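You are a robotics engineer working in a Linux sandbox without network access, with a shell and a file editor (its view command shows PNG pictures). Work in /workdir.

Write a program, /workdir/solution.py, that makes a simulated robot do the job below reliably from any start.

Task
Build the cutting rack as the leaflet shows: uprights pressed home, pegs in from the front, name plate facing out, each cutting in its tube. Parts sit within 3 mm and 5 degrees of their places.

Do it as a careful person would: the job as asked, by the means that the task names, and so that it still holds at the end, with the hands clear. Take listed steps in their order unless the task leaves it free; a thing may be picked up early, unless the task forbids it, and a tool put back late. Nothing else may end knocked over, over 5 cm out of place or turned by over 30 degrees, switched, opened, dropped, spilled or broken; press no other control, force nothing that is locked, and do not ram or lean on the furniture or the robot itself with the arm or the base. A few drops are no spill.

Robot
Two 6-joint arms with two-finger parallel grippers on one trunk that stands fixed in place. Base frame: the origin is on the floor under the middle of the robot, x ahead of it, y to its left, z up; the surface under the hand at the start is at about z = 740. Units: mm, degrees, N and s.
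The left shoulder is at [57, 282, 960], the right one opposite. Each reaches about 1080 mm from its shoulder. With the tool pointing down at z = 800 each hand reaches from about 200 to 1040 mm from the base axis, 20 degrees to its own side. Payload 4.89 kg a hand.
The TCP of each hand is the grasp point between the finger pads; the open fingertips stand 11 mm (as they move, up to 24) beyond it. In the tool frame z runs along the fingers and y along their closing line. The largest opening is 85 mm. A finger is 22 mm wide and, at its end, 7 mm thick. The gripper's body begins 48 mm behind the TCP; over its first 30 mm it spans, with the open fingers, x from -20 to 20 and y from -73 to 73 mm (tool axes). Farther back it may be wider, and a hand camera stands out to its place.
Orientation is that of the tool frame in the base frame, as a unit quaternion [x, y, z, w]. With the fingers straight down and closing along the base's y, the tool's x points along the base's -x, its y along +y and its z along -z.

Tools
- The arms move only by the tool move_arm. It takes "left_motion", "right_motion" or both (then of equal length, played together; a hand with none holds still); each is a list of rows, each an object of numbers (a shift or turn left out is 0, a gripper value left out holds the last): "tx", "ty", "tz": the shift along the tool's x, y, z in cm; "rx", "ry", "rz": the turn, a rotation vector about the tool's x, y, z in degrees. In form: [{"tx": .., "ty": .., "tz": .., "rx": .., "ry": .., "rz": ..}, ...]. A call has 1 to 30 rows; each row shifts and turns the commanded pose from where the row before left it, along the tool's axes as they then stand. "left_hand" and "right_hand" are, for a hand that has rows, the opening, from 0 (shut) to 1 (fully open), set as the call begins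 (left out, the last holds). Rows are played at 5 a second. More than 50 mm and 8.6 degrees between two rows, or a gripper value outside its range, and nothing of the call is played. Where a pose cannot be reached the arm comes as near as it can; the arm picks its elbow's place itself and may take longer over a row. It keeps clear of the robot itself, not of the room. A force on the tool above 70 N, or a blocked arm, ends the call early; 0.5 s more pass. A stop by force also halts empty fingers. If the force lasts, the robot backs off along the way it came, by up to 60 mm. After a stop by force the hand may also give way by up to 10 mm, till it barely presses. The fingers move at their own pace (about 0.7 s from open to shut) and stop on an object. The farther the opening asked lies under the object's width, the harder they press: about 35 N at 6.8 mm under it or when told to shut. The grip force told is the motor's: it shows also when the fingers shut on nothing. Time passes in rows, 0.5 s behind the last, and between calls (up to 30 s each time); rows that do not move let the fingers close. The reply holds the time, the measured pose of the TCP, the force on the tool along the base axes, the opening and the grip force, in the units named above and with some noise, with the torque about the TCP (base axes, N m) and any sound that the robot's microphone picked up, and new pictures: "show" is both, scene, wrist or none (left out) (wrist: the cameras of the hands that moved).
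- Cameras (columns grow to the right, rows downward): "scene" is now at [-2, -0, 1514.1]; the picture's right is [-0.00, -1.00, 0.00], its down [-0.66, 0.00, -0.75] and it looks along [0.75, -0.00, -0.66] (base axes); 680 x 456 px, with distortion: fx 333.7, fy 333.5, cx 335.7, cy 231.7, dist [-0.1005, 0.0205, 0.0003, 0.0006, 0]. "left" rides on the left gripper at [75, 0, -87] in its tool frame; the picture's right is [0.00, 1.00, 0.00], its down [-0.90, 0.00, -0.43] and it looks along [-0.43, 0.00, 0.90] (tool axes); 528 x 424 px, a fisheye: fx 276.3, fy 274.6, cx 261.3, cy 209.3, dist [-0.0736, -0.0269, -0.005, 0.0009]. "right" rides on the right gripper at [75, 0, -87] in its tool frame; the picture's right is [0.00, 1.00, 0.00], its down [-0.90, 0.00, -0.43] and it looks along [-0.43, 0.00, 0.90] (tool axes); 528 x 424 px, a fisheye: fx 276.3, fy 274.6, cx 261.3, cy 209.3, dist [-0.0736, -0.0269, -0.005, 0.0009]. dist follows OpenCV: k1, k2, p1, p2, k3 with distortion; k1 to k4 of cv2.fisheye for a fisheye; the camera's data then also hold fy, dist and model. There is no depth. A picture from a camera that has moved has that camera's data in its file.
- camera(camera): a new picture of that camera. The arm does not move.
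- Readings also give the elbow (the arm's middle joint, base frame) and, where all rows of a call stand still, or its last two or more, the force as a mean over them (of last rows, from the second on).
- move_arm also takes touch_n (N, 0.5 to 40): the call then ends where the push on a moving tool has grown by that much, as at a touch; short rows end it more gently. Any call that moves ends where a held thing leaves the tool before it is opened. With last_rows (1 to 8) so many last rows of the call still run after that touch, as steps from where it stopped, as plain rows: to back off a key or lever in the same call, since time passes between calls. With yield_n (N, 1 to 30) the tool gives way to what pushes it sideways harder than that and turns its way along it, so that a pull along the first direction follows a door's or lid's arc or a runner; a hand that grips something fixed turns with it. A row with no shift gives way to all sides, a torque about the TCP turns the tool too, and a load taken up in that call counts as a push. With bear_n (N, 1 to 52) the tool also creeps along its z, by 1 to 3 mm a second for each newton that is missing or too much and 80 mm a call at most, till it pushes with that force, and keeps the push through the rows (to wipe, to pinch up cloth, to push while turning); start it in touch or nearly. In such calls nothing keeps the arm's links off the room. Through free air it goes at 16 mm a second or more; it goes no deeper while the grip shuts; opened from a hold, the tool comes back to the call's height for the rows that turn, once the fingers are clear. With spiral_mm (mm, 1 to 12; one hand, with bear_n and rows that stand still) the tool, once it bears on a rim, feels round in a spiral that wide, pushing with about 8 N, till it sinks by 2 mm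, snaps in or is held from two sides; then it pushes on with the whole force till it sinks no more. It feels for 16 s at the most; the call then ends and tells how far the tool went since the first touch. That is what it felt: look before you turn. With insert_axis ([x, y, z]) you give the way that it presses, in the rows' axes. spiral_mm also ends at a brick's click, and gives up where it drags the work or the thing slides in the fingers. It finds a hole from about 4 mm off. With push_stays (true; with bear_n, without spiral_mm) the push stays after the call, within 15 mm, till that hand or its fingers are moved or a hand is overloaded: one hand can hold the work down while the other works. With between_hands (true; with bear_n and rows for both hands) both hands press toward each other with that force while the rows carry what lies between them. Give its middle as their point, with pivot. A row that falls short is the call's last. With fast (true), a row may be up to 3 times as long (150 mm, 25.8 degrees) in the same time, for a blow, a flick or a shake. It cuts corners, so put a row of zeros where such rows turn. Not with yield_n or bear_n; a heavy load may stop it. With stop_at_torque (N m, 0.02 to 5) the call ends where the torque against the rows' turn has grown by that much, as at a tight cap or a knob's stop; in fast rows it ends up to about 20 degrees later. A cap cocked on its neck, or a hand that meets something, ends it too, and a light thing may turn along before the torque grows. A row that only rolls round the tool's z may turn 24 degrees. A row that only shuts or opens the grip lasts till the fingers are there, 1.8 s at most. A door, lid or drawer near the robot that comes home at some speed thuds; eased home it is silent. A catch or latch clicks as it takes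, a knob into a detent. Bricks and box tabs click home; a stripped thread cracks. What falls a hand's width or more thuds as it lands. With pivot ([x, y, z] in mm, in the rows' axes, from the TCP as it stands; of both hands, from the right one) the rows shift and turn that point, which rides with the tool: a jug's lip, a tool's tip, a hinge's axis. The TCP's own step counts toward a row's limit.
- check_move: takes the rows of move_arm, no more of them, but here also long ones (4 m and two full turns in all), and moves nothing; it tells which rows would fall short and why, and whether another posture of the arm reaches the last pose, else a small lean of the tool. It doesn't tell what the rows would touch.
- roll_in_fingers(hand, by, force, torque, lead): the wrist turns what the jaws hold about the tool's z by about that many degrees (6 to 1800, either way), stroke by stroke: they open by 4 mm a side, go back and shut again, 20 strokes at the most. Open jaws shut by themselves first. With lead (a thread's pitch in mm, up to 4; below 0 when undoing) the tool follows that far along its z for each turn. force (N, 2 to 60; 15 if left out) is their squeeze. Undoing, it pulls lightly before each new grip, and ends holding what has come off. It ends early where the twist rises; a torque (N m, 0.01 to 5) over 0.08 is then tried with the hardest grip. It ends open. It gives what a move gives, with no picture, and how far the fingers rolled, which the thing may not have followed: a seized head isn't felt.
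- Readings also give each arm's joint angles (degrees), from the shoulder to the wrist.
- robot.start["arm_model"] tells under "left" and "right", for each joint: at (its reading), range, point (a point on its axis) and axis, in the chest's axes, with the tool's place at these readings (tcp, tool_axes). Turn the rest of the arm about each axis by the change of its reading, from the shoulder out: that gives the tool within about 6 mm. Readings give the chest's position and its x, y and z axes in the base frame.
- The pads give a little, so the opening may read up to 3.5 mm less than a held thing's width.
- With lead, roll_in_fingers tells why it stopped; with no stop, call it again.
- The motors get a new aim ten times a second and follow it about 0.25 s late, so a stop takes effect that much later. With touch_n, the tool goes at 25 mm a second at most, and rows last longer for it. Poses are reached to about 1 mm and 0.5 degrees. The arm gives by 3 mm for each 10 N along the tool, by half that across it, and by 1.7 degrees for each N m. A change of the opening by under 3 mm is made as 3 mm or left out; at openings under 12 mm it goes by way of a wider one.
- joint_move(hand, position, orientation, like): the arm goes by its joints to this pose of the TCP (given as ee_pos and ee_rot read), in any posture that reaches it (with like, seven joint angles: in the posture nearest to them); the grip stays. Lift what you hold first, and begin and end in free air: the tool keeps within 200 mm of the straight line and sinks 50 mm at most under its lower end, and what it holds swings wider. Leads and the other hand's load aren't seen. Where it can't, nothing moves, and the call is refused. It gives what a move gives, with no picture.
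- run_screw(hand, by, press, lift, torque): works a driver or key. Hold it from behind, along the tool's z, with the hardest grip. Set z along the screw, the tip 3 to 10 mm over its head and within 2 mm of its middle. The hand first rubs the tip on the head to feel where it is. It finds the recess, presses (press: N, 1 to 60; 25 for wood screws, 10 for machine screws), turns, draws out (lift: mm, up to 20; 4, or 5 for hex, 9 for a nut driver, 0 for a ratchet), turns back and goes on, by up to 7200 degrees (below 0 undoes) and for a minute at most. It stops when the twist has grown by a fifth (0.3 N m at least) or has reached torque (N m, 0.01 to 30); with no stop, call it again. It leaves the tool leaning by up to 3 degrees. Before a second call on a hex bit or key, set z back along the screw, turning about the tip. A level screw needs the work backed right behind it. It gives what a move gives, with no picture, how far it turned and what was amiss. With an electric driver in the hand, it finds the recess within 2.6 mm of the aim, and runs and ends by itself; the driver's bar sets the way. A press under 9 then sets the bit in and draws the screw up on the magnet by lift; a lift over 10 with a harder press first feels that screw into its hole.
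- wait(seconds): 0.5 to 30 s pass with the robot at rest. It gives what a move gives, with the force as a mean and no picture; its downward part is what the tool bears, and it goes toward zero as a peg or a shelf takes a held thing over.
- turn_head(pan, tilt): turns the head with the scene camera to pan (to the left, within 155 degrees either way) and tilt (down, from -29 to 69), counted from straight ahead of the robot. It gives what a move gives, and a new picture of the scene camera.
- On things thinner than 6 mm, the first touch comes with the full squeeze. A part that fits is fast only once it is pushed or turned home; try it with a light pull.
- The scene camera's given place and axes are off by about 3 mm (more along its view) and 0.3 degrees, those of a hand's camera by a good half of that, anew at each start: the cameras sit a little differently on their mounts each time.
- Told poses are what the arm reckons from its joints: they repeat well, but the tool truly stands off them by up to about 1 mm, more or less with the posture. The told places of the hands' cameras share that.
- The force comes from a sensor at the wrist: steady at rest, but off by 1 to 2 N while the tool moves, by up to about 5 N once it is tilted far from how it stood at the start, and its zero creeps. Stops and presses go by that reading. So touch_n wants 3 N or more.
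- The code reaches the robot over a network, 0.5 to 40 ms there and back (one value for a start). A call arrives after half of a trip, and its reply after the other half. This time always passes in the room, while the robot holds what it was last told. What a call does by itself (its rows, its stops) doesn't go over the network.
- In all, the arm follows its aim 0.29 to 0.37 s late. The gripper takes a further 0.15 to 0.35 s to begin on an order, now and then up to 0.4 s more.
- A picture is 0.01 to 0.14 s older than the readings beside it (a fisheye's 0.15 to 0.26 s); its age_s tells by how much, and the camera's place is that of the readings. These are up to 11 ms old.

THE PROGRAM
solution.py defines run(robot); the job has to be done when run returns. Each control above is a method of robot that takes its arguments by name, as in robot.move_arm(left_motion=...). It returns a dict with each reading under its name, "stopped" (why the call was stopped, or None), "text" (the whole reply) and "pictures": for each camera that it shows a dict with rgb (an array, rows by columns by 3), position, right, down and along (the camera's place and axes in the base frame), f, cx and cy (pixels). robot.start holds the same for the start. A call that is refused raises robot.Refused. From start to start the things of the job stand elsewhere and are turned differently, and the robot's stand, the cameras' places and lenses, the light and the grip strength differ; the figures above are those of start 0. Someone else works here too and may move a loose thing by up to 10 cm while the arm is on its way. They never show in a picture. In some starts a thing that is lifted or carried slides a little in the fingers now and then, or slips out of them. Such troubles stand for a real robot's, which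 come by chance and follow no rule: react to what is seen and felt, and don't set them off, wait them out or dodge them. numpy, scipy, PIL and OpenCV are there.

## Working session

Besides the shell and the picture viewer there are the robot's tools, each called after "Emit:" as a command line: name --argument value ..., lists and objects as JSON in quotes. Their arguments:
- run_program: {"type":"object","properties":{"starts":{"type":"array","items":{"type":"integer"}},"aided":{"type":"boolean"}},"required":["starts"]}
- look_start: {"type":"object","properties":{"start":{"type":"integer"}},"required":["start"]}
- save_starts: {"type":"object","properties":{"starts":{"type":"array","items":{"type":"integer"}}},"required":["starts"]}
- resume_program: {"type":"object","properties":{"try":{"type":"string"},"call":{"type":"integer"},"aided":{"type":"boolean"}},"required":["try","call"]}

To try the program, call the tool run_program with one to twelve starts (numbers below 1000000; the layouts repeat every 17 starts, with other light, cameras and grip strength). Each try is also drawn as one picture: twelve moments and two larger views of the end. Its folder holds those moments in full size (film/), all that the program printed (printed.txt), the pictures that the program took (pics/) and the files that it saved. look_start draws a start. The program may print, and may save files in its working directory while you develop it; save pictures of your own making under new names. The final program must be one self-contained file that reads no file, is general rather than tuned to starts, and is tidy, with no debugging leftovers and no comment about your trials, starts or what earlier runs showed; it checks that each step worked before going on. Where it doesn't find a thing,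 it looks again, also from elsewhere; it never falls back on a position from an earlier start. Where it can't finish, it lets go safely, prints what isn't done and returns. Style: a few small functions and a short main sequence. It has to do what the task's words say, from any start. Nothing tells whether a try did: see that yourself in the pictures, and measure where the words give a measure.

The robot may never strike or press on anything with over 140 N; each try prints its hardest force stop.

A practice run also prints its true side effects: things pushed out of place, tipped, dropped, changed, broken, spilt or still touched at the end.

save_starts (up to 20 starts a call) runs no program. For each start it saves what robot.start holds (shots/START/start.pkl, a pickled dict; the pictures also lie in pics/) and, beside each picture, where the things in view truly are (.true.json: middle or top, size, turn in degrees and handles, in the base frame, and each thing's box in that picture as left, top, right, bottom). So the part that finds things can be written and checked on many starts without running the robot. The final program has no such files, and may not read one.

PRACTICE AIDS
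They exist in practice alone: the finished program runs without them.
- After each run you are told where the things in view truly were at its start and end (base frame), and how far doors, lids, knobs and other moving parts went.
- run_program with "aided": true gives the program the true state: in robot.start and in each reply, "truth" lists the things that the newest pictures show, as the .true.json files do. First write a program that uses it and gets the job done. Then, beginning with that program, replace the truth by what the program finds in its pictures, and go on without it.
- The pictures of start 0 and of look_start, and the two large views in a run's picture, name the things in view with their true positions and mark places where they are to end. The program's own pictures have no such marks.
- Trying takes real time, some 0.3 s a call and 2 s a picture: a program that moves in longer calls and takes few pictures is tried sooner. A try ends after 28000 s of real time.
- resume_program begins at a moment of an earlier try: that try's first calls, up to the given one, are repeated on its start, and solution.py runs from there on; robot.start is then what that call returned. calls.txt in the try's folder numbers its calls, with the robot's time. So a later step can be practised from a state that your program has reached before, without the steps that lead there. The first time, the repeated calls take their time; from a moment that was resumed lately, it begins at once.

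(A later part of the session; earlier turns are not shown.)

```bash
cd /workdir && cat src/c_view.py src/d_bench.py src/e_arm.py
```

```text
# ---------------------------------------------------------------- seeing

class View:
    """A picture with its camera's pose, and the boxes of the hands that stand in it."""

    def __init__(self, picture, mount, hands):
        self.lens, self.hands = picture, hands
        self.rgb = picture["rgb"].astype(np.float32)
        axes = np.column_stack([picture[name] for name in ("right", "down", "along")])
        self.pose = pose(picture["position"], rotvec(axes)) @ mount

    @property
    def eye(self):
        return self.pose[:3, 3]

    def project(self, points, mount=np.eye(4)):
        x, y, z = np.moveaxis(apply(inv(self.pose @ mount), points), -1, 0)
        k = self.lens["dist"]
        if self.lens["model"] == "fisheye":
            radius = np.hypot(x, y) + 1e-9
            off = np.minimum(np.arctan2(radius, z), 1.2)
            scale = off * np.polyval([*k[::-1], 1], off ** 2) / radius
            u, v = x * scale, y * scale
        else:
            x, y = x / z, y / z
            r2 = x * x + y * y
            scale = np.polyval([k[4], k[1], k[0], 1], r2)
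            u = x * scale + 2 * k[2] * x * y + k[3] * (r2 + 2 * x * x)
            v = y * scale + 2 * k[3] * x * y + k[2] * (r2 + 2 * y * y)
        return np.stack([self.lens["cx"] + self.lens["f"] * u, self.lens["cy"] + self.lens["fy"] * v], -1)

    def shows(self, points, boxes):
        """Tells which points lie in the picture, hidden neither by the boxes nor by a hand."""
        pixels = self.project(points)
        inside = ((pixels > 4) & (pixels < np.array(self.rgb.shape[1::-1]) - 5)).all(-1)
        ahead = unit(points - self.eye) @ self.pose[:3, 2] > 0.55
        return inside & ahead & ~hidden(self.eye, points, np.concatenate([boxes, self.hands]))

    def sample(self, pixels):
        return cv2.remap(self.rgb, pixels.astype(np.float32), None, cv2.INTER_CUBIC,
                         borderMode=cv2.BORDER_REPLICATE)

    def colours(self, points):
        """The colours that the picture has at a grid of points; NaN where it doesn't show them."""
        red, green, blue = np.moveaxis(np.log(self.sample(self.project(points)).clip(0) + 8), -1, 0)
        return np.where(self.shows(points, NO_BOXES)[..., None], np.dstack([red - green, blue - green, green]), np.nan)

    @cached_property
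    def table_colour(self):
        colours = self.colours(table_grid(BENCH, 5))
        blueness = colours[..., 1] - colours[..., 0]
        return np.median(colours[blueness >= np.nanpercentile(blueness, 66)], axis=0)

    @cached_property
    def plan(self):
        """The picture's colours laid out on the table's plane, less the table's."""
        return self.colours(table_grid(PLAN, PLAN_STEP)) - self.table_colour

    def cells(self, points):
        """The row and column in the plan where points show."""
        sight = points - self.eye
        ground = self.eye[:2] + sight[..., :2] * (TABLE - self.eye[2]) / sight[..., 2:]
        return np.rint((ground - PLAN[0]) / PLAN_STEP).clip(-9999, 9999).astype(np.int32)

    def likeness(self, colour, boxes):
        """How much the plan looks like that colour, from 0 to 1; NaN where the boxes cover it."""
        hue, off = np.array(colour[:2]), self.plan - colour
        share = self.plan[..., :2] @ hue / (hue @ hue)
        aside = off[..., :2] @ unit(hue[::-1] * (1, -1))
        image = np.clip(1.5 * share - 0.2, 0, 1) * np.exp(-(aside / 0.25) ** 2 - (off[..., 2] / 1.1) ** 2)
        for part in boxes:
            self.paint(image, part, np.nan)
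        return image

    def evidence(self, colours, things):
        """How much more the plan has one of the colours than that of the known things, and their tops."""
        known = np.full((*self.plan.shape[:2], 4), (0, 0, 0, TABLE))
        for thing in sorted(things, key=lambda thing: highest(thing.boxes)):
            for part in grown(thing.boxes, 0 if thing.kind.colour else 3):
                self.paint(known, part, (*(thing.kind.colour or [np.nan] * 3), highest(part[None])))
        bare = cv2.erode(np.uint8(norm(self.plan[..., :2], axis=2) < 0.07), np.ones((5, 5)))
        table = cv2.fillConvexPoly(np.zeros_like(bare), cv2.convexHull(np.argwhere(bare)[:, ::-1].copy()), 1)
        *own, usual = (norm((self.plan - other) * (1, 1, 0.3), axis=2) for other in (*colours, known[..., :3]))
        contrast = 2 * (usual - np.min(own, axis=0)) / (usual + np.min(own, axis=0))
        return np.nan_to_num(contrast).clip(-1, 1) * table, known[..., 3]

    def paint(self, image, part, value):
        cv2.fillConvexPoly(image, cv2.convexHull(self.cells(apply(part, CUBE))[:, ::-1].copy()), value)


def table_grid(area, step):
    return np.dstack(np.broadcast_arrays(*np.ix_(*(np.arange(*span, step) for span in area.T)), TABLE))


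def pick_out(image, cells):
    return image[tuple(np.moveaxis(cells.clip(0, np.array(image.shape[:2]) - 1), -1, 0))]


def sightings(kind, rest, views, boxes, area):
    """Poses on the table where the colour steps as it would at the kind's outline, best first."""
    edges = moved(rest, np.concatenate(kind.edges))
    edges = edges[norm(edges[:, 2] + edges[:, 3], axis=1) > 1.1]
    middle = edges[:, 0].mean(0)
    edges[:, 0] -= middle
    endwise = abs(edges[:, 2, 0] + edges[:, 3, 0]) > abs(edges[:, 2, 1] + edges[:, 3, 1])
    edges = np.concatenate([half[np.linspace(0, len(half) - 1, 24).astype(int)]
                            for half in (edges[endwise], edges[~endwise])])
    spots = table_grid(area, kind.grain).reshape(-1, 3) + middle * Z
    step = np.degrees(1.4 * kind.grain / norm(edges[:, 0, :2], axis=1).max())
    yaws = np.arange(-kind.yaws, kind.yaws, step)
    total, count = np.zeros((2, len(yaws), len(spots)))
    for view in views:
        image = view.likeness(kind.colour, boxes)
        near = pick_out(maximum_filter(image > 0.5, kind.grain), view.cells(spots))
        for i, yaw in enumerate(yaws):
            points, _, face_a, face_b = moved(at(yaw=yaw), edges).swapaxes(0, 1)
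            outward = (face_a + face_b) * (0.4 * kind.grain + 0.5)
            inner, outer = (pick_out(image, view.cells(spots[near, None] + points + k * outward)) for k in (-1, 1))
            a, b = ((view.eye - spots[near]) @ face.T - (points * face).sum(1) for face in (face_a, face_b))
            rise = np.where(a * b < 0, inner - outer, np.nan)
            total[i, near] += np.nansum(rise, axis=1)
            count[i, near] += np.isfinite(rise).sum(1)
    scores = total / (count + 15)
    while scores.max() > 0.2:
        i, j = np.unravel_index(np.argmax(scores), scores.shape)
        yield scores[i, j], at(*spots[j], yaws[i]) @ at(*-middle) @ rest
        scores[np.ix_(abs(yaws - yaws[i]) < 2.5 * step, norm(spots - spots[j], axis=1) < 2.5 * kind.grain)] = 0


def tumbles(kind, views, things, last):
    """Poses, however turned, where a part that fell from its last pose would explain the views; best first."""
    colours = PLATE_FACES if kind is PLATE else [kind.colour]
    rng, maps = np.random.default_rng(0), [view.evidence(colours, things) for view in views]
    points, along, face_a, face_b = rng.permutation(np.concatenate(kind.edges))[:80].swapaxes(0, 1)
    inward = np.where(face_b.any(1, keepdims=True), -face_a - face_b, np.cross(along, face_a))
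    skin = points + 2.5 * inward - kind.middle

    def score(points):
        total = np.zeros(points.shape[:-1])
        for view, (image, tops) in zip(views, maps):
            cells = view.cells(points)
            total += pick_out(image, cells) * (points[..., 2] > pick_out(tops, cells))
        return total / len(views)

    spots = rng.uniform((*last[:2, 3] - 150, TABLE), (*last[:2, 3] + 150, TABLE + 110), (100000, 3))
    spots = spots[np.argsort(-score(spots))[:1200]]
    turns, scores = Rotation.random(len(spots), rng).as_matrix(), np.full(len(spots), -np.inf)
    turns[::3] = last[:3, :3]
    for size in np.geomspace(30, 3, 150):
        steps = size * rng.normal(size=(2, *spots.shape)) * rng.random((2, *spots.shape)) ** 2
        new_spots, new_turns = spots + steps[0], turns @ Rotation.from_rotvec(steps[1] / kind.levers).as_matrix()
        turned = skin @ new_turns.swapaxes(1, 2)
        new_spots[:, 2] = np.maximum(new_spots[:, 2], TABLE + 1 - turned[..., 2].min(1))
        new = score(new_spots[:, None] + turned).mean(1)
        better = new > scores
        spots[better], turns[better], scores[better] = new_spots[better], new_turns[better], new[better]
        keep = np.argsort(-scores)[:round(0.985 * len(spots))]
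        spots, turns, scores = spots[keep], turns[keep], scores[keep]
    given = []
    for spot, axes in zip(spots[scores > 0.2], turns):
        place = pose(spot, rotvec(axes)) @ at(*-kind.middle)
        place = min((place @ twin for twin in kind.twins), key=lambda twin: angle(twin, last))
        if all(angle(place, other) > 20 or distance(place, other) > 15 for other in given):
            given.append(place)
            yield place


def visible_edges(view, edges, boxes):
    """The samples of the edges that a view shows; of a round face only the outline counts."""
    sight = unit(view.eye - edges[:, 0])
    facing = np.einsum("nij,nj->ni", edges[:, 2:], sight)
    smooth = (edges[:, 2] * edges[:, 3]).sum(1) > 0.9
    keep = np.where(smooth, facing.prod(1) < 0, facing.max(1) > 0.15)
    keep &= abs((sight * edges[:, 1]).sum(1)) < 0.98
    return edges[keep][view.shows(edges[keep, 0], boxes)]


def contrast_across(view, pixels, along, across, offsets, blur):
    """How clearly an edge runs at each offset across each sample, from 0 to 1."""
    lines = pixels[:, None] + offsets[:, None] * across[:, None]
    profile = np.mean([view.sample(lines + k * along[:, None]) for k in (-1.5, -0.5, 0.5, 1.5)], 0)
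    step = offsets[1] - offsets[0]
    slope = norm(gaussian_filter1d(profile, blur / step, axis=1, order=1), axis=2) / step
    return slope / (slope + 4 + 0.02 * profile.mean(2))


def probe(shown, trace, x, reach):
    """Looks across the edges up to `reach` pixels to either side of where parameters x put them.

    Gives the offsets, the contrast there, and how each sample moves with each parameter.
    """
    offsets = np.linspace(-reach - 1.5, reach + 1.5, 61)
    contrast, motion = [], []
    for view, edges in shown:
        pixels = trace(x, view, edges[:, 0])
        along = unit(trace(x, view, edges[:, 0] + 0.1 * edges[:, 1]) - pixels)
        across = along[:, ::-1] * (-1, 1)
        contrast.append(contrast_across(view, pixels, along, across, offsets, max(0.6, reach / 20)))
        motion.append(np.transpose([((trace(x + d, view, edges[:, 0]) - pixels) * across).sum(1) * 100
                                    for d in np.eye(len(x)) / 100]))
    return offsets, np.concatenate(contrast), np.concatenate(motion)


def best_jump(offsets, contrast, motion, scale):
    """Of many steps of about that scale, the one that lays most samples on edges."""
    steps = np.random.default_rng(0).normal(size=(3000, motion.shape[1])) * scale
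    steps[0] = 0
    index = np.rint((steps @ motion.T - offsets[0]) / (offsets[1] - offsets[0]))
    index = np.clip(index, 0, len(offsets) - 1).astype(int)
    score = maximum_filter(contrast, (1, 3))[np.arange(len(contrast)), index].mean(1)
    return steps[np.argmax(score - 0.002 * (steps ** 2).sum(1))]


def nearest_edges(offsets, contrast, reach):
    """For each sample the offset of the edge that it belongs to, and that edge's contrast."""
    before, here, after = contrast[:, :-2], contrast[:, 1:-1], contrast[:, 2:]
    peaks = here * (here >= before) * (here > after)
    best = np.argmax(peaks * np.exp(-(offsets[1:-1] / reach) ** 2), axis=1)
    a, b, c, strength = (v[np.arange(len(best)), best] for v in (before, here, after, peaks))
    fine = np.clip((a - c) / (2 * (a - 2 * b + c) - 1e-9), -1, 1)
    return offsets[1:-1][best] + fine * (offsets[1] - offsets[0]), strength


def align(edges, views, boxes, frame, spread):
    """Fits edges (base frame) to the views.

    `spread` says how far they may shift and turn about the axes of `frame`, and with six more
    values how far the camera may on its mount. Gives the edges' motion, the mount's, and the
    share of the visible samples that then lie on an edge.
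    """
    free = np.flatnonzero(spread)

    def motions(x):
        full = np.zeros(12)
        full[free] = x * np.asarray(spread)[free]
        return frame @ pose(full[:3], full[3:6]) @ inv(frame), pose(full[6:9], full[9:])

    def trace(x, view, points):
        motion, mount = motions(x)
        return view.project(apply(motion, points), mount)

    shown = [(view, visible_edges(view, edges, boxes)) for view in views]
    shown = [(view, seen) for view, seen in shown if len(seen) >= 12]
    x = np.zeros(len(free))
    if not shown:
        return *motions(x), 0.0
    sway = np.percentile(norm(probe(shown, trace, x, 1)[2], axis=1), 80)
    for scale in (1, 0.5, 0.25, 0.12):
        if sway * scale > 1:
            x += best_jump(*probe(shown, trace, x, 3 * sway * scale), scale)
    for reach in (2.5, 1.8, 1.5):
        offsets, contrast, motion = probe(shown, trace, x, reach)
        miss, strength = nearest_edges(offsets, contrast, reach)
        for _ in range(5):
            weight = strength ** 2 / (1 + (miss / (reach / 3.5)) ** 2) ** 2
            step = np.linalg.solve(motion.T * weight @ motion + np.eye(len(x)), motion.T @ (weight * miss) - x)
            x, miss = x + step, miss - motion @ step
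    pixels_per_mm = np.concatenate([view.lens["f"] / norm(seen[:, 0] - view.eye, axis=1) for view, seen in shown])
    return *motions(x), np.mean((abs(miss) < np.maximum(0.8, 0.55 * pixels_per_mm)) & (strength > 0.3))


# ---------------------------------------------------------------- what stands where

TABLE_BOX = box((400, 1300), 900, (TABLE - 40, TABLE))
IN_SEAT = (0.7, 0.7, 0.5, 1, 1, 1)
GOOD_FIT = 0.5


def on_table(kind, reach):
    """The spread of a thing that stands on the table and may be about `reach` off."""
    radius = max(norm(part[:2, :3].sum(1)) for part in kind.boxes)
    return reach, reach, 0, 0, 0, np.degrees(reach / radius)


def around(thing, reach):
    return thing.pose[:2, 3] + np.array([[-reach], [reach]])


class Bench:
    """The things on the table, as last measured."""

    def __init__(self):
        self.things = []

    def all(self, kind):
        return [thing for thing in self.things if thing.kind is kind]

    def family(self, thing):
        return [thing] + [t for child in self.things if child.seat.owner is thing for t in self.family(child)]

    def boxes(self, without=()):
        return np.concatenate([NO_BOXES, *(t.boxes for t in self.things if t not in without)])

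    def add(self, kind, place):
        thing = Thing(kind, Seat(None, place))
        self.things += [thing, *(Thing(part, Seat(thing, seat, (0, 0, rise)))
                                 for part, seat, rise in CONTENTS.get(kind, ()))]
        return thing

    def fit(self, thing, views, spread, frame=None, least_fit=None):
        """Moves a thing, with what it carries, onto its edges in the views; tells how well they fit."""
        edges = np.concatenate([t.edges for t in self.family(thing)])
        frame = at(*thing.pose[:3, 3]) if frame is None else frame
        motion, _, support = align(edges, views, grown(self.boxes(), -1.5), frame, spread)
        if support > (thing.kind.least_fit if least_fit is None else least_fit):
            thing.pose = motion @ thing.pose
        return support

    def search(self, thing, views, area=BENCH, to_beat=0):
        """Looks for a thing anywhere in an area of the table; tells whether it is found."""
        kind, before, others = thing.kind, thing.seat, self.boxes(without=self.family(thing))
        rest = at(z=12 if kind in RAILS else 0)
        close = [view for view in views if len(view.hands)] or views
        best = 0, before
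        for score, place in islice(sightings(kind, rest, views, others, area), 4):
            thing.seat = Seat(None, place)
            support = min(self.fit(thing, close, on_table(kind, reach)) for reach in (0.5 * kind.grain, 1))
            if support > max(GOOD_FIT, to_beat) and gaps(thing.boxes, np.array([TABLE_BOX, *others])).min() > -4:
                best = max(best, (support + 0.5 * score, thing.seat), key=lambda entry: entry[0])
        thing.seat = best[1]
        return best[1] is not before

    def trace(self, part, views, last):
        """Looks for a part that fell from its last pose, however it lies; tells whether it is found."""
        kind, others = part.kind, [thing for thing in self.things if thing is not part]
        solid = np.array([TABLE_BOX, *self.boxes(without=[part])])

        def refined(place):
            part.seat = Seat(None, place)
            for reach in (2.5, 1, 0.5):
                spread = reach * np.array((1, 1, 1, *np.degrees(1 / kind.levers)))
                support = self.fit(part, views, spread, part.pose @ at(*kind.middle), least_fit=0)
            near = gaps(part.boxes, solid).min(0) < 3
            rests = near[1:].any() or near[0] and abs(part.pose[2, :3]).max() > 0.95
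            return support * (rests and lowest(part.boxes) > TABLE - 3), part.pose

        fits = [refined(place) for place in islice(tumbles(kind, views, others, last), 10)]
        long_axis, rolls = np.eye(3)[np.argmin(kind.levers)], range(45, 360, 45) if kind.rests else ()
        fits += [refined(place @ turn(roll * long_axis, kind.middle)) for _, place in fits for roll in rolls]
        support, best = max(fits, key=itemgetter(0), default=(0, last))
        if support < (0.7 if kind is PEG else 0.6):
            part.seat = NOWHERE
            return False
        part.seat = Seat(None, grounded(kind, levelled(kind, best), solid))
        if angle(part.pose, best) > 12 or self.fit(part, views, on_table(kind, 1)) < support - 0.06:
            part.seat = Seat(None, best)
        return True


def levelled(kind, place):
    """The nearest pose in which a part lies square on one of its sides."""
    axis = np.argmax(abs(place[2, :3]))
    lean = np.cross(place[:3, axis] * np.sign(place[2, axis]), Z)
    return turn(np.degrees(lean), apply(place, kind.middle)) @ place


def grounded(kind, place, solid):
    """The pose of a part, made to touch what is under it where it nearly does."""
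    gap = gaps(place @ kind.boxes, solid).min()
    return at(z=-gap if abs(gap) < 3 else 0) @ place


# ---------------------------------------------------------------- the arms

WRIST_BEHIND_TCP, WRIST_LINK, WRIST_ASIDE, ARM_LENGTH, ROLL_LIMIT = 242, 100, 134, 808, 168


def tool_at(x, y, z, lean_x=0, lean_y=0, yaw=0):
    return pose((x, y, z), (lean_x, lean_y, 0)) @ at(yaw=yaw) @ DOWN


class Arm:
    """One arm: where it is, what it can reach, and its moves."""

    def __init__(self, robot, side):
        self.robot, self.side, self.sign = robot, side, 1 if side == "left" else -1
        start = robot.start
        self.shoulder = start["chest position"] + start["arm_model"][side]["point"][0] @ np.array(start["chest axes"])
        self.mount = np.eye(4)
        self.read(start)

    def read(self, reply):
        rotation = Rotation.from_quat(reply[self.side + "_ee_rot"])
        self.pose = pose(reply[self.side + "_ee_pos"], rotation.as_rotvec(degrees=True))
        self.opening, self.grip_force = reply[self.side + "_opening"], reply[self.side + "_grip_force"]

    def settle(self):
        self.read(self.robot.wait(seconds=0.5))
        return self

    def posture(self, tools):
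        """For tool poses: the forearm's end from the shoulder, the wrist's link and side, its roll."""
        along = tools[..., :3, 2]
        wrist = tools[..., :3, 3] - WRIST_BEHIND_TCP * along - self.shoulder
        heading = np.arctan2(wrist[..., 1], wrist[..., 0])
        heading += self.sign * np.arcsin(WRIST_ASIDE / norm(wrist[..., :2], axis=-1).clip(WRIST_ASIDE))
        left = np.stack([-np.sin(heading), np.cos(heading), 0 * heading], -1)
        link = unit(np.cross(along, left))
        roll = np.degrees(np.arctan2(*(-(link * tools[..., :3, axis]).sum(-1) for axis in (1, 0))))
        return wrist + self.sign * WRIST_ASIDE * left - WRIST_LINK * link, link, left, roll

    def spare(self, tools):
        """How much reach is left at tool poses; below 0 they are out of reach."""
        forearm, _, _, roll = self.posture(tools)
        return np.where(abs(roll) < ROLL_LIMIT, ARM_LENGTH - norm(forearm, axis=-1), -100)

    def within_reach(self, tool):
        """The pose, drawn in toward the shoulder as far as need be."""
        forearm = self.posture(tool)[0]
        excess = norm(forearm[:2]) - np.sqrt(ARM_LENGTH ** 2 - forearm[2] ** 2)
        return pose(-max(0, excess) * unit(forearm * (1, 1, 0))) @ tool

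    def boxes(self, tools, opening):
        """The hand, the wrist and the forearm's end at tool poses."""
        forearm, link, left, _ = self.posture(tools)
        frames = np.zeros((2, *tools.shape))
        frames[..., 3, 3] = 1
        for frame, (x, y) in zip(frames, ((link, -self.sign * left), (unit(-forearm), left))):
            frame[..., :3, :] = np.stack([x, y, np.cross(x, y), self.shoulder + forearm], -1)
        parts = [tools @ part for part in hand_boxes(opening)]
        return np.stack([*parts, frames[0] @ box(55, (0, 190), 55), frames[1] @ box((-55, 300), 55, 55)], -3)

    def line(self, start, end, step):
        """Poses from start to end, about a step apart, that don't wind the wrist past its stop."""
        ends = []
        for tool in (start, end):
            lean = unit(np.cross(-Z, tool[:3, 2])) * np.degrees(np.arccos(np.clip(-tool[2, 2], -1, 1)))
            yaw = yaw_of(pose(rotvec=-lean) @ tool @ DOWN)
            ends.append([*tool[:3, 3], *lean[:2], yaw + 360 * round((self.posture(tool)[3] - yaw) / 360)])
        change = np.subtract(*ends)
        count = int(max(norm(change[:3]) / step, norm(change[3:]) / min(7, step / 2))) + 1
        return [tool_at(*values) for values in np.linspace(*ends, count + 1)[1:]]

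    def follow(self, path, **options):
        """Moves through the poses; gives the reason if the move ends early."""
        for first in range(0, len(path), 30):
            poses = [self.pose, *path[first:first + 30]]
            steps = [inv(a) @ b for a, b in zip(poses, poses[1:])]
            rows = [dict(zip(("tx", "ty", "tz", "rx", "ry", "rz"), map(float, (*s[:3, 3] / 10, *rotvec(s)))))
                    for s in steps]
            try:
                reply = self.robot.move_arm(**{self.side + "_motion": rows}, **options)
            except self.robot.Refused as refusal:
                return str(refusal)
            self.read(reply)
            if reply["stopped"] or distance(self.pose, poses[-1]) > 15:
                return reply["stopped"] or "fell short"
        return None

    def slide(self, goal, step=4, **options):
        return self.follow(self.line(self.pose, goal, step), **options)

    def shift(self, by, step=4, **options):
        return self.slide(pose(by) @ self.pose, step, **options)

    def feel_in(self):
        """Feels round for the hole that the held part has just missed."""
        self.follow([self.pose] * 5, bear_n=8, spiral_mm=3.5, insert_axis=(-self.pose[2, :3]).tolist())

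    def grip(self, opening):
        self.follow([self.pose], **{self.side + "_hand": float(np.clip(opening / 85, 0, 1))})

    def bears(self):
        """Tells whether the fingers bear on something. On a soft thing their force comes and goes."""
        return self.grip_force > 0.25 or any(self.settle().grip_force > 0.25 for _ in range(7))

    def look(self):
        self.settle()
        picture = self.robot.camera(camera=self.side)["pictures"][self.side]
        return View(picture, self.mount, self.pose @ hand_boxes(self.opening)[:-1])
```

```bash
cd /workdir && cat dev/wrap.py dev/t45.py dev/lib.py dev/ed.py ev.sh ev2.sh
```

```text
# ======================= DEV HARNESS =======================
import pickle as _pk, io as _io, time as _time, traceback as _tb, os as _os, sys as _sys
_KINDS={k.name:k for k in globals().values() if isinstance(k,Kind)}
_S=dict(n=0,clock=0,fit=0,log=None,job=None,t0=_time.time())
np.set_printoptions(precision=1,suppress=True,linewidth=200)
def _log(*a):
    if _S['log']: _S['log'].write(f"[{_S['n']}|{_S['clock']:.0f}] "+' '.join(map(str,a))+'\n'); _S['log'].flush()
def _p(T): return ' '.join(f'{v:.1f}' for v in T[:3,3])+' / '+' '.join(f'{v:.2f}' for v in rotvec(T))
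class _Robot:
    def __init__(s,r): s._r=r; s.start=r.start; s.Refused=r.Refused
    def __getattr__(s,name):
        f=getattr(s._r,name)
        def call(**kw):
            rep=f(**kw); _S['n']+=1; _S['clock']=rep.get('clock',_S['clock']); _S['rep']=rep if 'clock' in rep else _S.get('rep')
            if rep.get('truth'): _S['truth']=rep['truth']
            if (rep.get('stopped') and 'as much as was asked' not in rep['stopped']) or 'sound' in rep['text'] or 'heard' in rep['text']: _log('  !!',(rep.get('stopped') or '')[:150],'|',[l for l in rep['text'].split('\n') if 'sound' in l or 'heard' in l])
            _S['text']=rep['text']
            return rep
        return call
class _Pk(_pk.Pickler):
    def persistent_id(s,o):
        if isinstance(o,Kind): return ('kind',o.name)
        if isinstance(o,_Robot): return ('robot',)
        if isinstance(o,type) and globals().get(o.__name__) is o and o.__module__==Kind.__module__: return ('class',o.__name__)
class _Un(_pk.Unpickler):
    def persistent_load(s,i): return _KINDS[i[1]] if i[0]=='kind' else globals()[i[1]] if i[0]=='class' else _S.get('robot')
def _view_state(v): return dict(lens={**v.lens,'rgb':cv2.imencode('.png',v.lens['rgb'])[1]},pose=v.pose,hands=v.hands)
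def _wrap(cls,name,before=None,after=None):
    if not hasattr(cls,name): return
    f=getattr(cls,name)
    def g(*a,**k):
        c=before(*a,**k) if before else None
        try: r=f(*a,**k)
        except Trouble as e:
            if not getattr(e,'seen',0): _log('TROUBLE in',name,':',e); e.seen=1
            raise
        if after: after(r,c,*a,**k)
        return r
    setattr(cls,name,g)
def _after_follow(r,c,s,path,**o):
    rep=_S['rep']; h=s.side
    if h+'_hand' in o: _log(f"  {h[0]} grip {o[h+'_hand']*85:.1f} ->",s.opening,rep[h+'_grip_force'],'F',rep[h+'_ft_force'],r or '')
    elif o or r or distance(s.pose,path[-1])>4: _log(f'  {h[0]} move',*(f'{k}={v}' for k,v in o.items()),'err',s.pose[:3,3]-path[-1][:3,3],f'{rotvec(s.pose@inv(path[-1]))[2]:.2f}yaw F',rep[h+'_ft_force'],'T%.2f'%rep[h+'_torque'][2],s.opening,(r or '')[:18])
def _after_look(v,c,s,*a):
    v.id=_S['n']; _pk.dump(_view_state(v),open(f'v{v.id}.pkl','wb'))
def _before_fit(b,t,views,spread,frame=None,**k):
    if not _S.get('searching'):
        with open(f"f{_S['fit']}.pkl",'wb') as f: _Pk(f).dump((b,t,[getattr(v,'id',0) for v in views],spread,frame))
    return t.pose
def _after_fit(r,c,b,t,views,spread,frame=None,**k):
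    if _S.get('searching'): return
    F=at(*c[:3,3]) if frame is None else frame; d=inv(F)@t.pose@inv(c)@F
    _log(f"  fit{_S['fit']} v{getattr(views[0],'id',0)} {t.kind.name}{' HELD' if isinstance(t.seat.owner,Arm) else ''} sup {float(r):.2f} d {_p(d)}"+(f'  at {t.pose[0,3]:.1f} {t.pose[1,3]:.1f} {yaw_of(t.pose):.2f}' if t.seat.owner is None else '')); _S['fit']+=1
def _before_search(b,t,views,*a,**k):
    with open(f"s{_S['n']}_{b.things.index(t)}.pkl",'wb') as f: _Pk(f).dump((b,t,[getattr(v,'id',0) for v in views],a,k))
    _S['searching']=1
def _after_search(r,c,b,t,*a,**k):
    _S['searching']=0; _log('  search',t.kind.name,r,_p(t.pose))
def _plan_txt(p,part):
    T=part.pose@p.tool; return f'{p.arm.side} cost {p.cost:.1f} w {p.width} o {p.opening} at {p.tool[:3,3]} z {np.round(T[:3,2],2).tolist()} yaw {yaw_of(T@DOWN):.0f} spare {float(p.arm.spare(T)):.0f}'
_wrap(Arm,'follow',after=_after_follow); _wrap(Arm,'look',after=_after_look); _wrap(Job,'head_view',after=_after_look)
_wrap(Bench,'fit',_before_fit,_after_fit); _wrap(Bench,'search',_before_search,_after_search)
def _before_trace(b,t,views,last):
    with open(f"t{_S['n']}.pkl",'wb') as f: _Pk(f).dump((b,t,[v.id for v in views],last))
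    _S['searching']=1
def _after_trace(r,c,b,t,*a):
    _S['searching']=0; _log('  TRACE',t.kind.name,r,apply(t.pose,t.kind.middle),'up',np.round(t.pose[2,:3],2).tolist())
_wrap(Bench,'trace',_before_trace,_after_trace)
_wrap(Job,'pick',lambda j,p,part,*a:_log('PICK',part.kind.name,part.plant or '',part.pose[:3,3],_plan_txt(p,part)))
_wrap(Job,'place',lambda j,p,part,seat,*a:_log('PLACE',part.kind.name,seat.pose[:3,3]))
_wrap(Job,'calibrate',after=lambda r,c,j,arm,*a:_log('MOUNT',arm.side,_p(arm.mount)))
for _n in ('travel','locate','check_hold','press','survey','next_move','find'): _wrap(Job,_n)
_wrap(Job,'recover',lambda j,p,part,*a:_log('RECOVER',part.kind.name),lambda r,c,j,p,part,*a:_log('RECOVERED',part.seat.owner and part.seat.owner.kind.name,_p(part.pose)))
_wrap(Arm,'feel_in',after=lambda r,c,a:_log('SPIRAL',[l for l in _S['text'].split(chr(10)) if 'first touch' in l],(_S['rep']['stopped'] or '')[28:90]))
_install=Job.install
def _inst(j,kind,*a,**k):
    i=_S.get('i',0); _S['i']=i+1
    if RESUME and i<_S['skip']: return j.done[i]
    with open(f'ck{i}.pkl','wb') as f: _Pk(f).dump((j,_S['n']))
    _log(f"=== STEP {i} {kind.name} (resume call {_S['n']}) real {_time.time()-_S['t0']:.0f}")
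    if i>=STOP: raise KeyboardInterrupt
    return _install(j,kind,*a,**k)
Job.install=_inst
_run=run
def run(robot):
    _S['log']=open('log.txt','w'); r=_S['robot']=_Robot(robot); _S['t0']=_time.time()
    if RESUME:
        j,_S['n']=_Un(open(RESUME,'rb')).load(); _S['skip']=len(j.done)
        Job.__init__=lambda s,robot: s.__dict__.update(j.__dict__); Job.survey=lambda s:None
    try: _run(r)
    except KeyboardInterrupt: pass
    except Exception: _log(_tb.format_exc()); print(_tb.format_exc().split(chr(10))[-2])
    _log('END real',round(_time.time()-_S['t0']))
# ---- injected drops
_travel=Job.travel
def _travel_drop(j,arm,goal):
    load=[t for t in j.bench.things if t.seat.owner is arm]; step=_S.get('i',0)-1
    if not load or step not in DROPS or step in _S.setdefault('dropped',set()): return _travel(j,arm,goal)
    _S['dropped'].add(step); part=load[0]; path=plan_route(j.bench,arm,goal)
    rng=np.random.default_rng(int(abs(j.base.pose[:2,3]).sum()*1000)+step)
    k=int(rng.integers(0,max(1,len(path)-2))); w=arm.opening
    if TILT:
        k=int(len(path)*rng.uniform(.3,.7)); arm.follow(path[:k]); up=at(z=max(0,TABLE+(70 if part.kind is UPRIGHT else 0)-lowest(part.boxes)))@arm.pose
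        if part.kind is UPRIGHT: up=pose((*(j.base.pose@at(-10,arm.sign*100))[:2,3],up[2,3]),rotvec(up))
        else:
            c=max((j.base.pose@at(x,y,10) for x in (-140,-120,-100,-80) for y in range(-420,0,20)),key=lambda c:gaps((c@box(1,1,1))[None],j.bench.boxes(without=load)).min())
            up=pose((*c[:2,3],TABLE+70),rotvec(up))
        _travel(j,arm,turn((rng.uniform(-25,25),rng.choice([-20,20]),0),up[:3,3])@up); path=[arm.pose]*9; k=0
    if k: arm.follow(path[:k])
    arm.follow(path[k:k+3],**{arm.side+'_hand':min(1,(w+9)/85)}); arm.grip(max(0,w-8))
    _log('INJECTED DROP',part.kind.name,k,len(path),_p(part.pose))
    if COLLECT:
        c=part.pose[:3,3]; j.bench.things.remove(part); arm.grip(85)
        vs=[j.look_at(c+np.array((dx,dy,0))) for dx,dy in ((0,0),(0,130),(110,0),(0,-130),(-110,0))]
        with open(f'drop{step}.pkl','wb') as f: _Pk(f).dump((j,part.kind,part.pose,[v.id for v in vs],_S['n']))
        raise _Skip
    raise Trouble('a move ended early: injected drop')
Job.travel=_travel_drop
class _Skip(Exception): pass
_inst2=Job.install
def _inst3(j,kind,*a,**k):
    try: return _inst2(j,kind,*a,**k)
    except _Skip: return None
    except Trouble as e:
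        if not DROPS or _S['i']-1 not in (0,4,5): raise
        print('step failed:',e); j.bench.things=[t for t in j.bench.things if t.kind is not kind or t in j.done or distance(t.pose,_S.get('first',{}).get(t,t.pose))<5]
Job.install=_inst3
_wrap(Job,'survey',after=lambda r,c,j:_S.update(first={t:t.pose for t in j.bench.things}))
from lib import *
import lib,re,collections,multiprocessing as mp
old=lib.align
src=SRC[SRC.index('def align('):SRC.index('# ---------------------------------------------------------------- what stands')]
ns=dict(lib.__dict__); exec(src.replace("if sway * scale > 1:","if sway * scale > 1 or scale == 1:"),ns); new=ns['align']
def job(d):
    R=[]; seen=set()
    for l in open(d+'/log.txt'):
        m=re.search(r'fit(\d+) v(\d+) ([a-z ]+?)( HELD)? sup ([\d.]+)',l)
        if not m or (m[2],m[3]) in seen or int(m[1])<12: continue
        seen.add((m[2],m[3]))
        if float(m[5])>.8 and int(m[1])%4: continue
        b,t,ids,sp,fr=ul(f'{d}/f{m[1]}.pkl'); v=lv(f'{d}/v{ids[0]}.pkl'); p=t.seat; out=[]
        for f in (old,new):
            lib.align=f; t.seat=p; s=b.fit(t,[v],sp,fr,least_fit=0); out.append((s,t.edges[:,0]))
        R.append((m[3]+(m[4] or ''),out[0][0],out[1][0],norm(out[0][1]-out[1][1],axis=1).max(),d[23:]+':'+m[1]))
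    return R
R=sum(mp.Pool(2).map(job,sorted(glob.glob('/workdir/runs/057*'))),[])
D=collections.defaultdict(list)
for r in R: D[r[0]].append(r)
for k,a in sorted(D.items()):
    ch=[r for r in a if r[3]>.5]
    print(k,len(a),'changed',len(ch),'better',sum(r[2]>r[1]+.05 for r in a),'worse',sum(r[2]<r[1]-.05 for r in a),' '.join(f'{r[1]:.2f}>{r[2]:.2f}({r[3]:.1f})' for r in sorted(ch,key=lambda r:-r[3])[:7]))
import sys,glob,pickle,os
sys.path.insert(0,'/workdir/dev')
import view as V
from view import load,save,big,stack
SRC=''.join(open(f).read() for f in sorted(glob.glob(os.environ.get('SRCD','/workdir/src')+'/*.py')))
exec(compile(SRC,'src','exec'))
np.set_printoptions(precision=2,suppress=True,linewidth=170)
def toolpose(c,h):
    T=np.eye(4); T[:3,:3]=Rotation.from_quat(c['read'][h+'_ee_rot']).as_matrix(); T[:3,3]=c['read'][h+'_ee_pos']; return T
def overlay(view,edges,k=3,im=None,col=(0,255,255)):
    if im is None: im=cv2.resize(view.lens['rgb'],None,fx=k,fy=k,interpolation=cv2.INTER_CUBIC)
    for p in view.project(edges[:,0]): cv2.circle(im,tuple(np.round((p+.5)*k-.5).astype(int)),1,col,-1)
    return im
def crop(im,view,P,k,w,h=None,flip=True):
    h=h or w; u,v=(view.project(np.array(P,float))*k).astype(int); im=np.pad(im,((1500,1500),(1500,1500),(0,0)))[v+1500-h:v+1500+h,u+1500-w:u+1500+w]
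    return im[::-1,::-1] if flip else im
def fitdims(model,n,x0,sig,rs=(4,3,2,1.5,1.5)):
    """model(p,i)->view,edges(world),boxes; generic dimension fit"""
    x0=np.array(x0,float); sig=np.array(sig,float); x=np.zeros(len(x0))
    for reach in rs:
        A=[];m=[];s=[]
        for i in range(n):
            v,E,B=model(x0+x*sig,i); idx=np.concatenate([E,np.arange(len(E))[:,None,None]*np.ones((1,1,3))],1)
            sight=unit(v.eye-E[:,0]); f=np.einsum("nij,nj->ni",E[:,2:],sight); sm=(E[:,2]*E[:,3]).sum(1)>.9
            k=np.where(sm,f.prod(1)<0,f.max(1)>.15)&v.shows(E[:,0],grown(B,-1.5))
            if k.sum()==0: continue
            px=v.project(E[k,0]); al=unit(v.project(E[k,0]+.1*E[k,1])-px); ac=al[:,::-1]*(-1,1)
            off=np.linspace(-reach-1.5,reach+1.5,61); mi,st=nearest_edges(off,contrast_across(v,px,al,ac,off,.6),reach)
            J=[]
            for d in np.eye(len(x))*1e-4:
                v2,E2,_=model(x0+(x+d)*sig,i)
                if len(E2)!=len(E): v2,E2,_=model(x0+(x-d)*sig,i); sg=-1
                else: sg=1
                J.append(sg*((v2.project(E2[k,0])-px)*ac).sum(1)*1e4)
            A.append(np.transpose(J)); m.append(mi); s.append(st)
        A=np.concatenate(A);m=np.concatenate(m);s=np.concatenate(s)
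        for _ in range(6):
            w=s**2/(1+(m/(reach/3.5))**2)**2*3
            st=np.linalg.solve(A.T*w@A+np.eye(len(x)),A.T@(w*m)-x); x+=st; m=m-A@st
    print('support',np.mean((abs(m)<.8)&(s>.3)).round(2),len(m))
    return x0+x*sig
def lv(p):
    d=load(p); d['lens']['rgb']=cv2.imdecode(d['lens']['rgb'],1); v=View(d['lens'],np.eye(4),d['hands']); v.pose=d['pose']; return v
KINDS={k.name:k for k in list(globals().values()) if isinstance(k,Kind)}
KINDS['rest']=REST
class Un(pickle.Unpickler):
    def persistent_load(s,i): return KINDS[i[1]] if i[0]=='kind' else globals()[i[1]] if i[0]=='class' else None
def ul(p): return Un(open(p,'rb')).load()
def top(v,area,k=1.0,z=740):
    x,y=np.meshgrid(np.arange(area[1][0],area[0][0],-1/k),np.arange(area[1][1],area[0][1],-1/k),indexing='ij')
    return v.sample(v.project(np.dstack([x,y,0*x+z]))).clip(0,255).astype(np.uint8)
DEBUG=[]
def sub(f,a,b,n=1):
    f='/workdir/'+f; s=open(f).read(); assert a in s,(f,a); open(f,'w').write(s.replace(a,b) if n==0 else s.replace(a,b,n))
def between(f,a,b,new):
    f='/workdir/'+f; s=open(f).read(); i=s.index(a); j=s.index(b,i) if b else len(s); open(f,'w').write(s[:i]+new+s[j:])
#!/bin/bash
# events of a run
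for f in /workdir/runs/$1*/log.txt; do echo "## $(basename $(dirname $f)) steps $(grep -c '=== STEP' $f) $(tail -1 $f)"; grep 'TROUBLE\|RECOVER\|SPIRAL\|!! [a-z]\|thud\|Error' $f | grep -v 'it sank and' | cut -c1-${2:-140}; done
#!/bin/bash
# condensed story from step $2 on
for f in /workdir/runs/$1*/log.txt; do echo "## $(basename $(dirname $f)) $(tail -1 $f)"; sed -n "/=== STEP ${2:-0} /,\$p" $f | grep 'TROUBLE\|RECOVERED\|TRACE\|PICK\|PLACE\|INJECTED\|Error\|search' | sed -e 's/|[0-9]*\]//' -e 's/ o [0-9]* at \[[^]]*\]//' -e 's/ yaw -*[0-9]* spare.*//' -e 's/  */ /g' | grep -v 'RECOVERED None' | cut -c1-${3:-110}; done
```

```bash
cd /workdir && export OMP_NUM_THREADS=1 OPENBLAS_NUM_THREADS=1 && ls -d runs/057* && grep -n 'fit17[0-9]\|fit18[0-9]\|fit19[0-9]\|PLACE peg\|PICK peg' runs/057_start223/log.txt | head -50 | cut -c1-170
```

```text
runs/057_start216
runs/057_start221
runs/057_start222
runs/057_start223
runs/057_start224
runs/057_start226
runs/057_start227
runs/057_start228
runs/057_start230
runs/057_start231
runs/057_start232
runs/057_start246
276:[272|390] PICK peg  [693.2 351.6 740. ] left cost 2.5 w 20 o 34 at [-13.5   0.   30.3] z [0.0, -0.0, -1.0] yaw -25 spare 296
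286:[286|414] PLACE peg [828.2 180.6 842.3]
290:[289|420]   fit170 v289 base sup 0.73 d 0.9 -1.1 0.0 / 0.00 0.00 0.36  at 852.5 5.8 7.07
291:[289|420]   fit171 v289 upright sup 0.70 d -0.0 0.1 0.1 / -0.44 0.44 0.00
295:[294|427]   fit172 v294 peg HELD sup 0.75 d 0.0 0.1 0.0 / 0.00 -0.00 -0.02
296:[294|427]   fit173 v294 peg HELD sup 0.60 d -0.0 -0.0 -1.7 / 0.00 0.22 -0.01
297:[294|427]   fit174 v294 peg HELD sup 0.65 d -0.0 0.2 0.0 / -0.00 0.03 -0.02
298:[294|427]   fit175 v294 base sup 0.72 d 0.1 -0.3 0.0 / 0.00 0.00 0.13  at 852.6 5.6 7.19
299:[294|427]   fit176 v294 upright sup 0.73 d -0.1 0.3 0.0 / -0.47 0.24 -0.18
301:[297|432]   fit177 v297 peg HELD sup 0.89 d 0.0 0.1 0.0 / -0.00 -0.00 0.00
302:[297|432]   fit178 v297 peg HELD sup 0.82 d -0.1 -0.1 -1.0 / -0.00 3.10 -0.00
303:[297|432]   fit179 v297 peg HELD sup 0.79 d 0.0 -0.2 0.1 / 0.00 1.04 -0.00
304:[297|432]   fit180 v297 base sup 0.79 d -0.3 -0.2 0.0 / 0.00 0.00 -0.00  at 852.3 5.4 7.19
305:[297|432]   fit181 v297 upright sup 0.76 d 0.2 -0.0 0.0 / 0.22 -0.20 -0.04
307:[301|437]   fit182 v301 base sup 0.71 d -0.3 0.1 0.0 / 0.00 0.00 -0.22  at 852.0 5.5 6.97
308:[301|437]   fit183 v301 peg sup 0.49 d 0.0 0.0 0.0 / -0.00 -0.00 -0.00
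309:[304|440]   fit184 v304 base sup 0.74 d 0.1 -0.2 0.0 / 0.00 0.00 0.11  at 852.1 5.3 7.07
310:[304|440]   fit185 v304 peg sup 0.39 d -0.0 -0.0 0.0 / 0.00 -0.00 -0.00
314:[309|445]   fit186 v309 base sup 0.74 d -0.2 0.2 0.0 / 0.00 0.00 0.00  at 851.9 5.5 7.08
315:[309|445]   fit187 v309 base sup 0.73 d -0.0 -0.0 0.0 / 0.00 0.00 0.01  at 851.9 5.4 7.09
316:[309|445]   fit188 v309 peg sup 0.49 d 0.0 0.0 0.0 / -0.00 -0.00 0.00
324:[405|657] PICK peg  [778.  248.9 836. ] left cost 11.6 w 20 o 27 at [-10.  -0.  30.] z [-0.26, 0.44, -0.86] yaw -63 spare 50
326:[409|676]   fit189 v409 peg sup 0.12 d 0.0 0.0 -0.0 / -0.00 -0.00 0.00  at 778.0 248.9 116.70
343:[568|998] PICK peg  [ 838.  -252.9  846.4] right cost 36.3 w 18 o 32 at [-0.7 25.9  9. ] z [-0.0, -0.88, -0.47] yaw 28 spare 28
345:[572|1033]   fit190 v572 peg sup 0.00 d 0.0 0.0 0.0 / 0.00 -0.00 -0.00  at 838.0 -252.9 45.49
```

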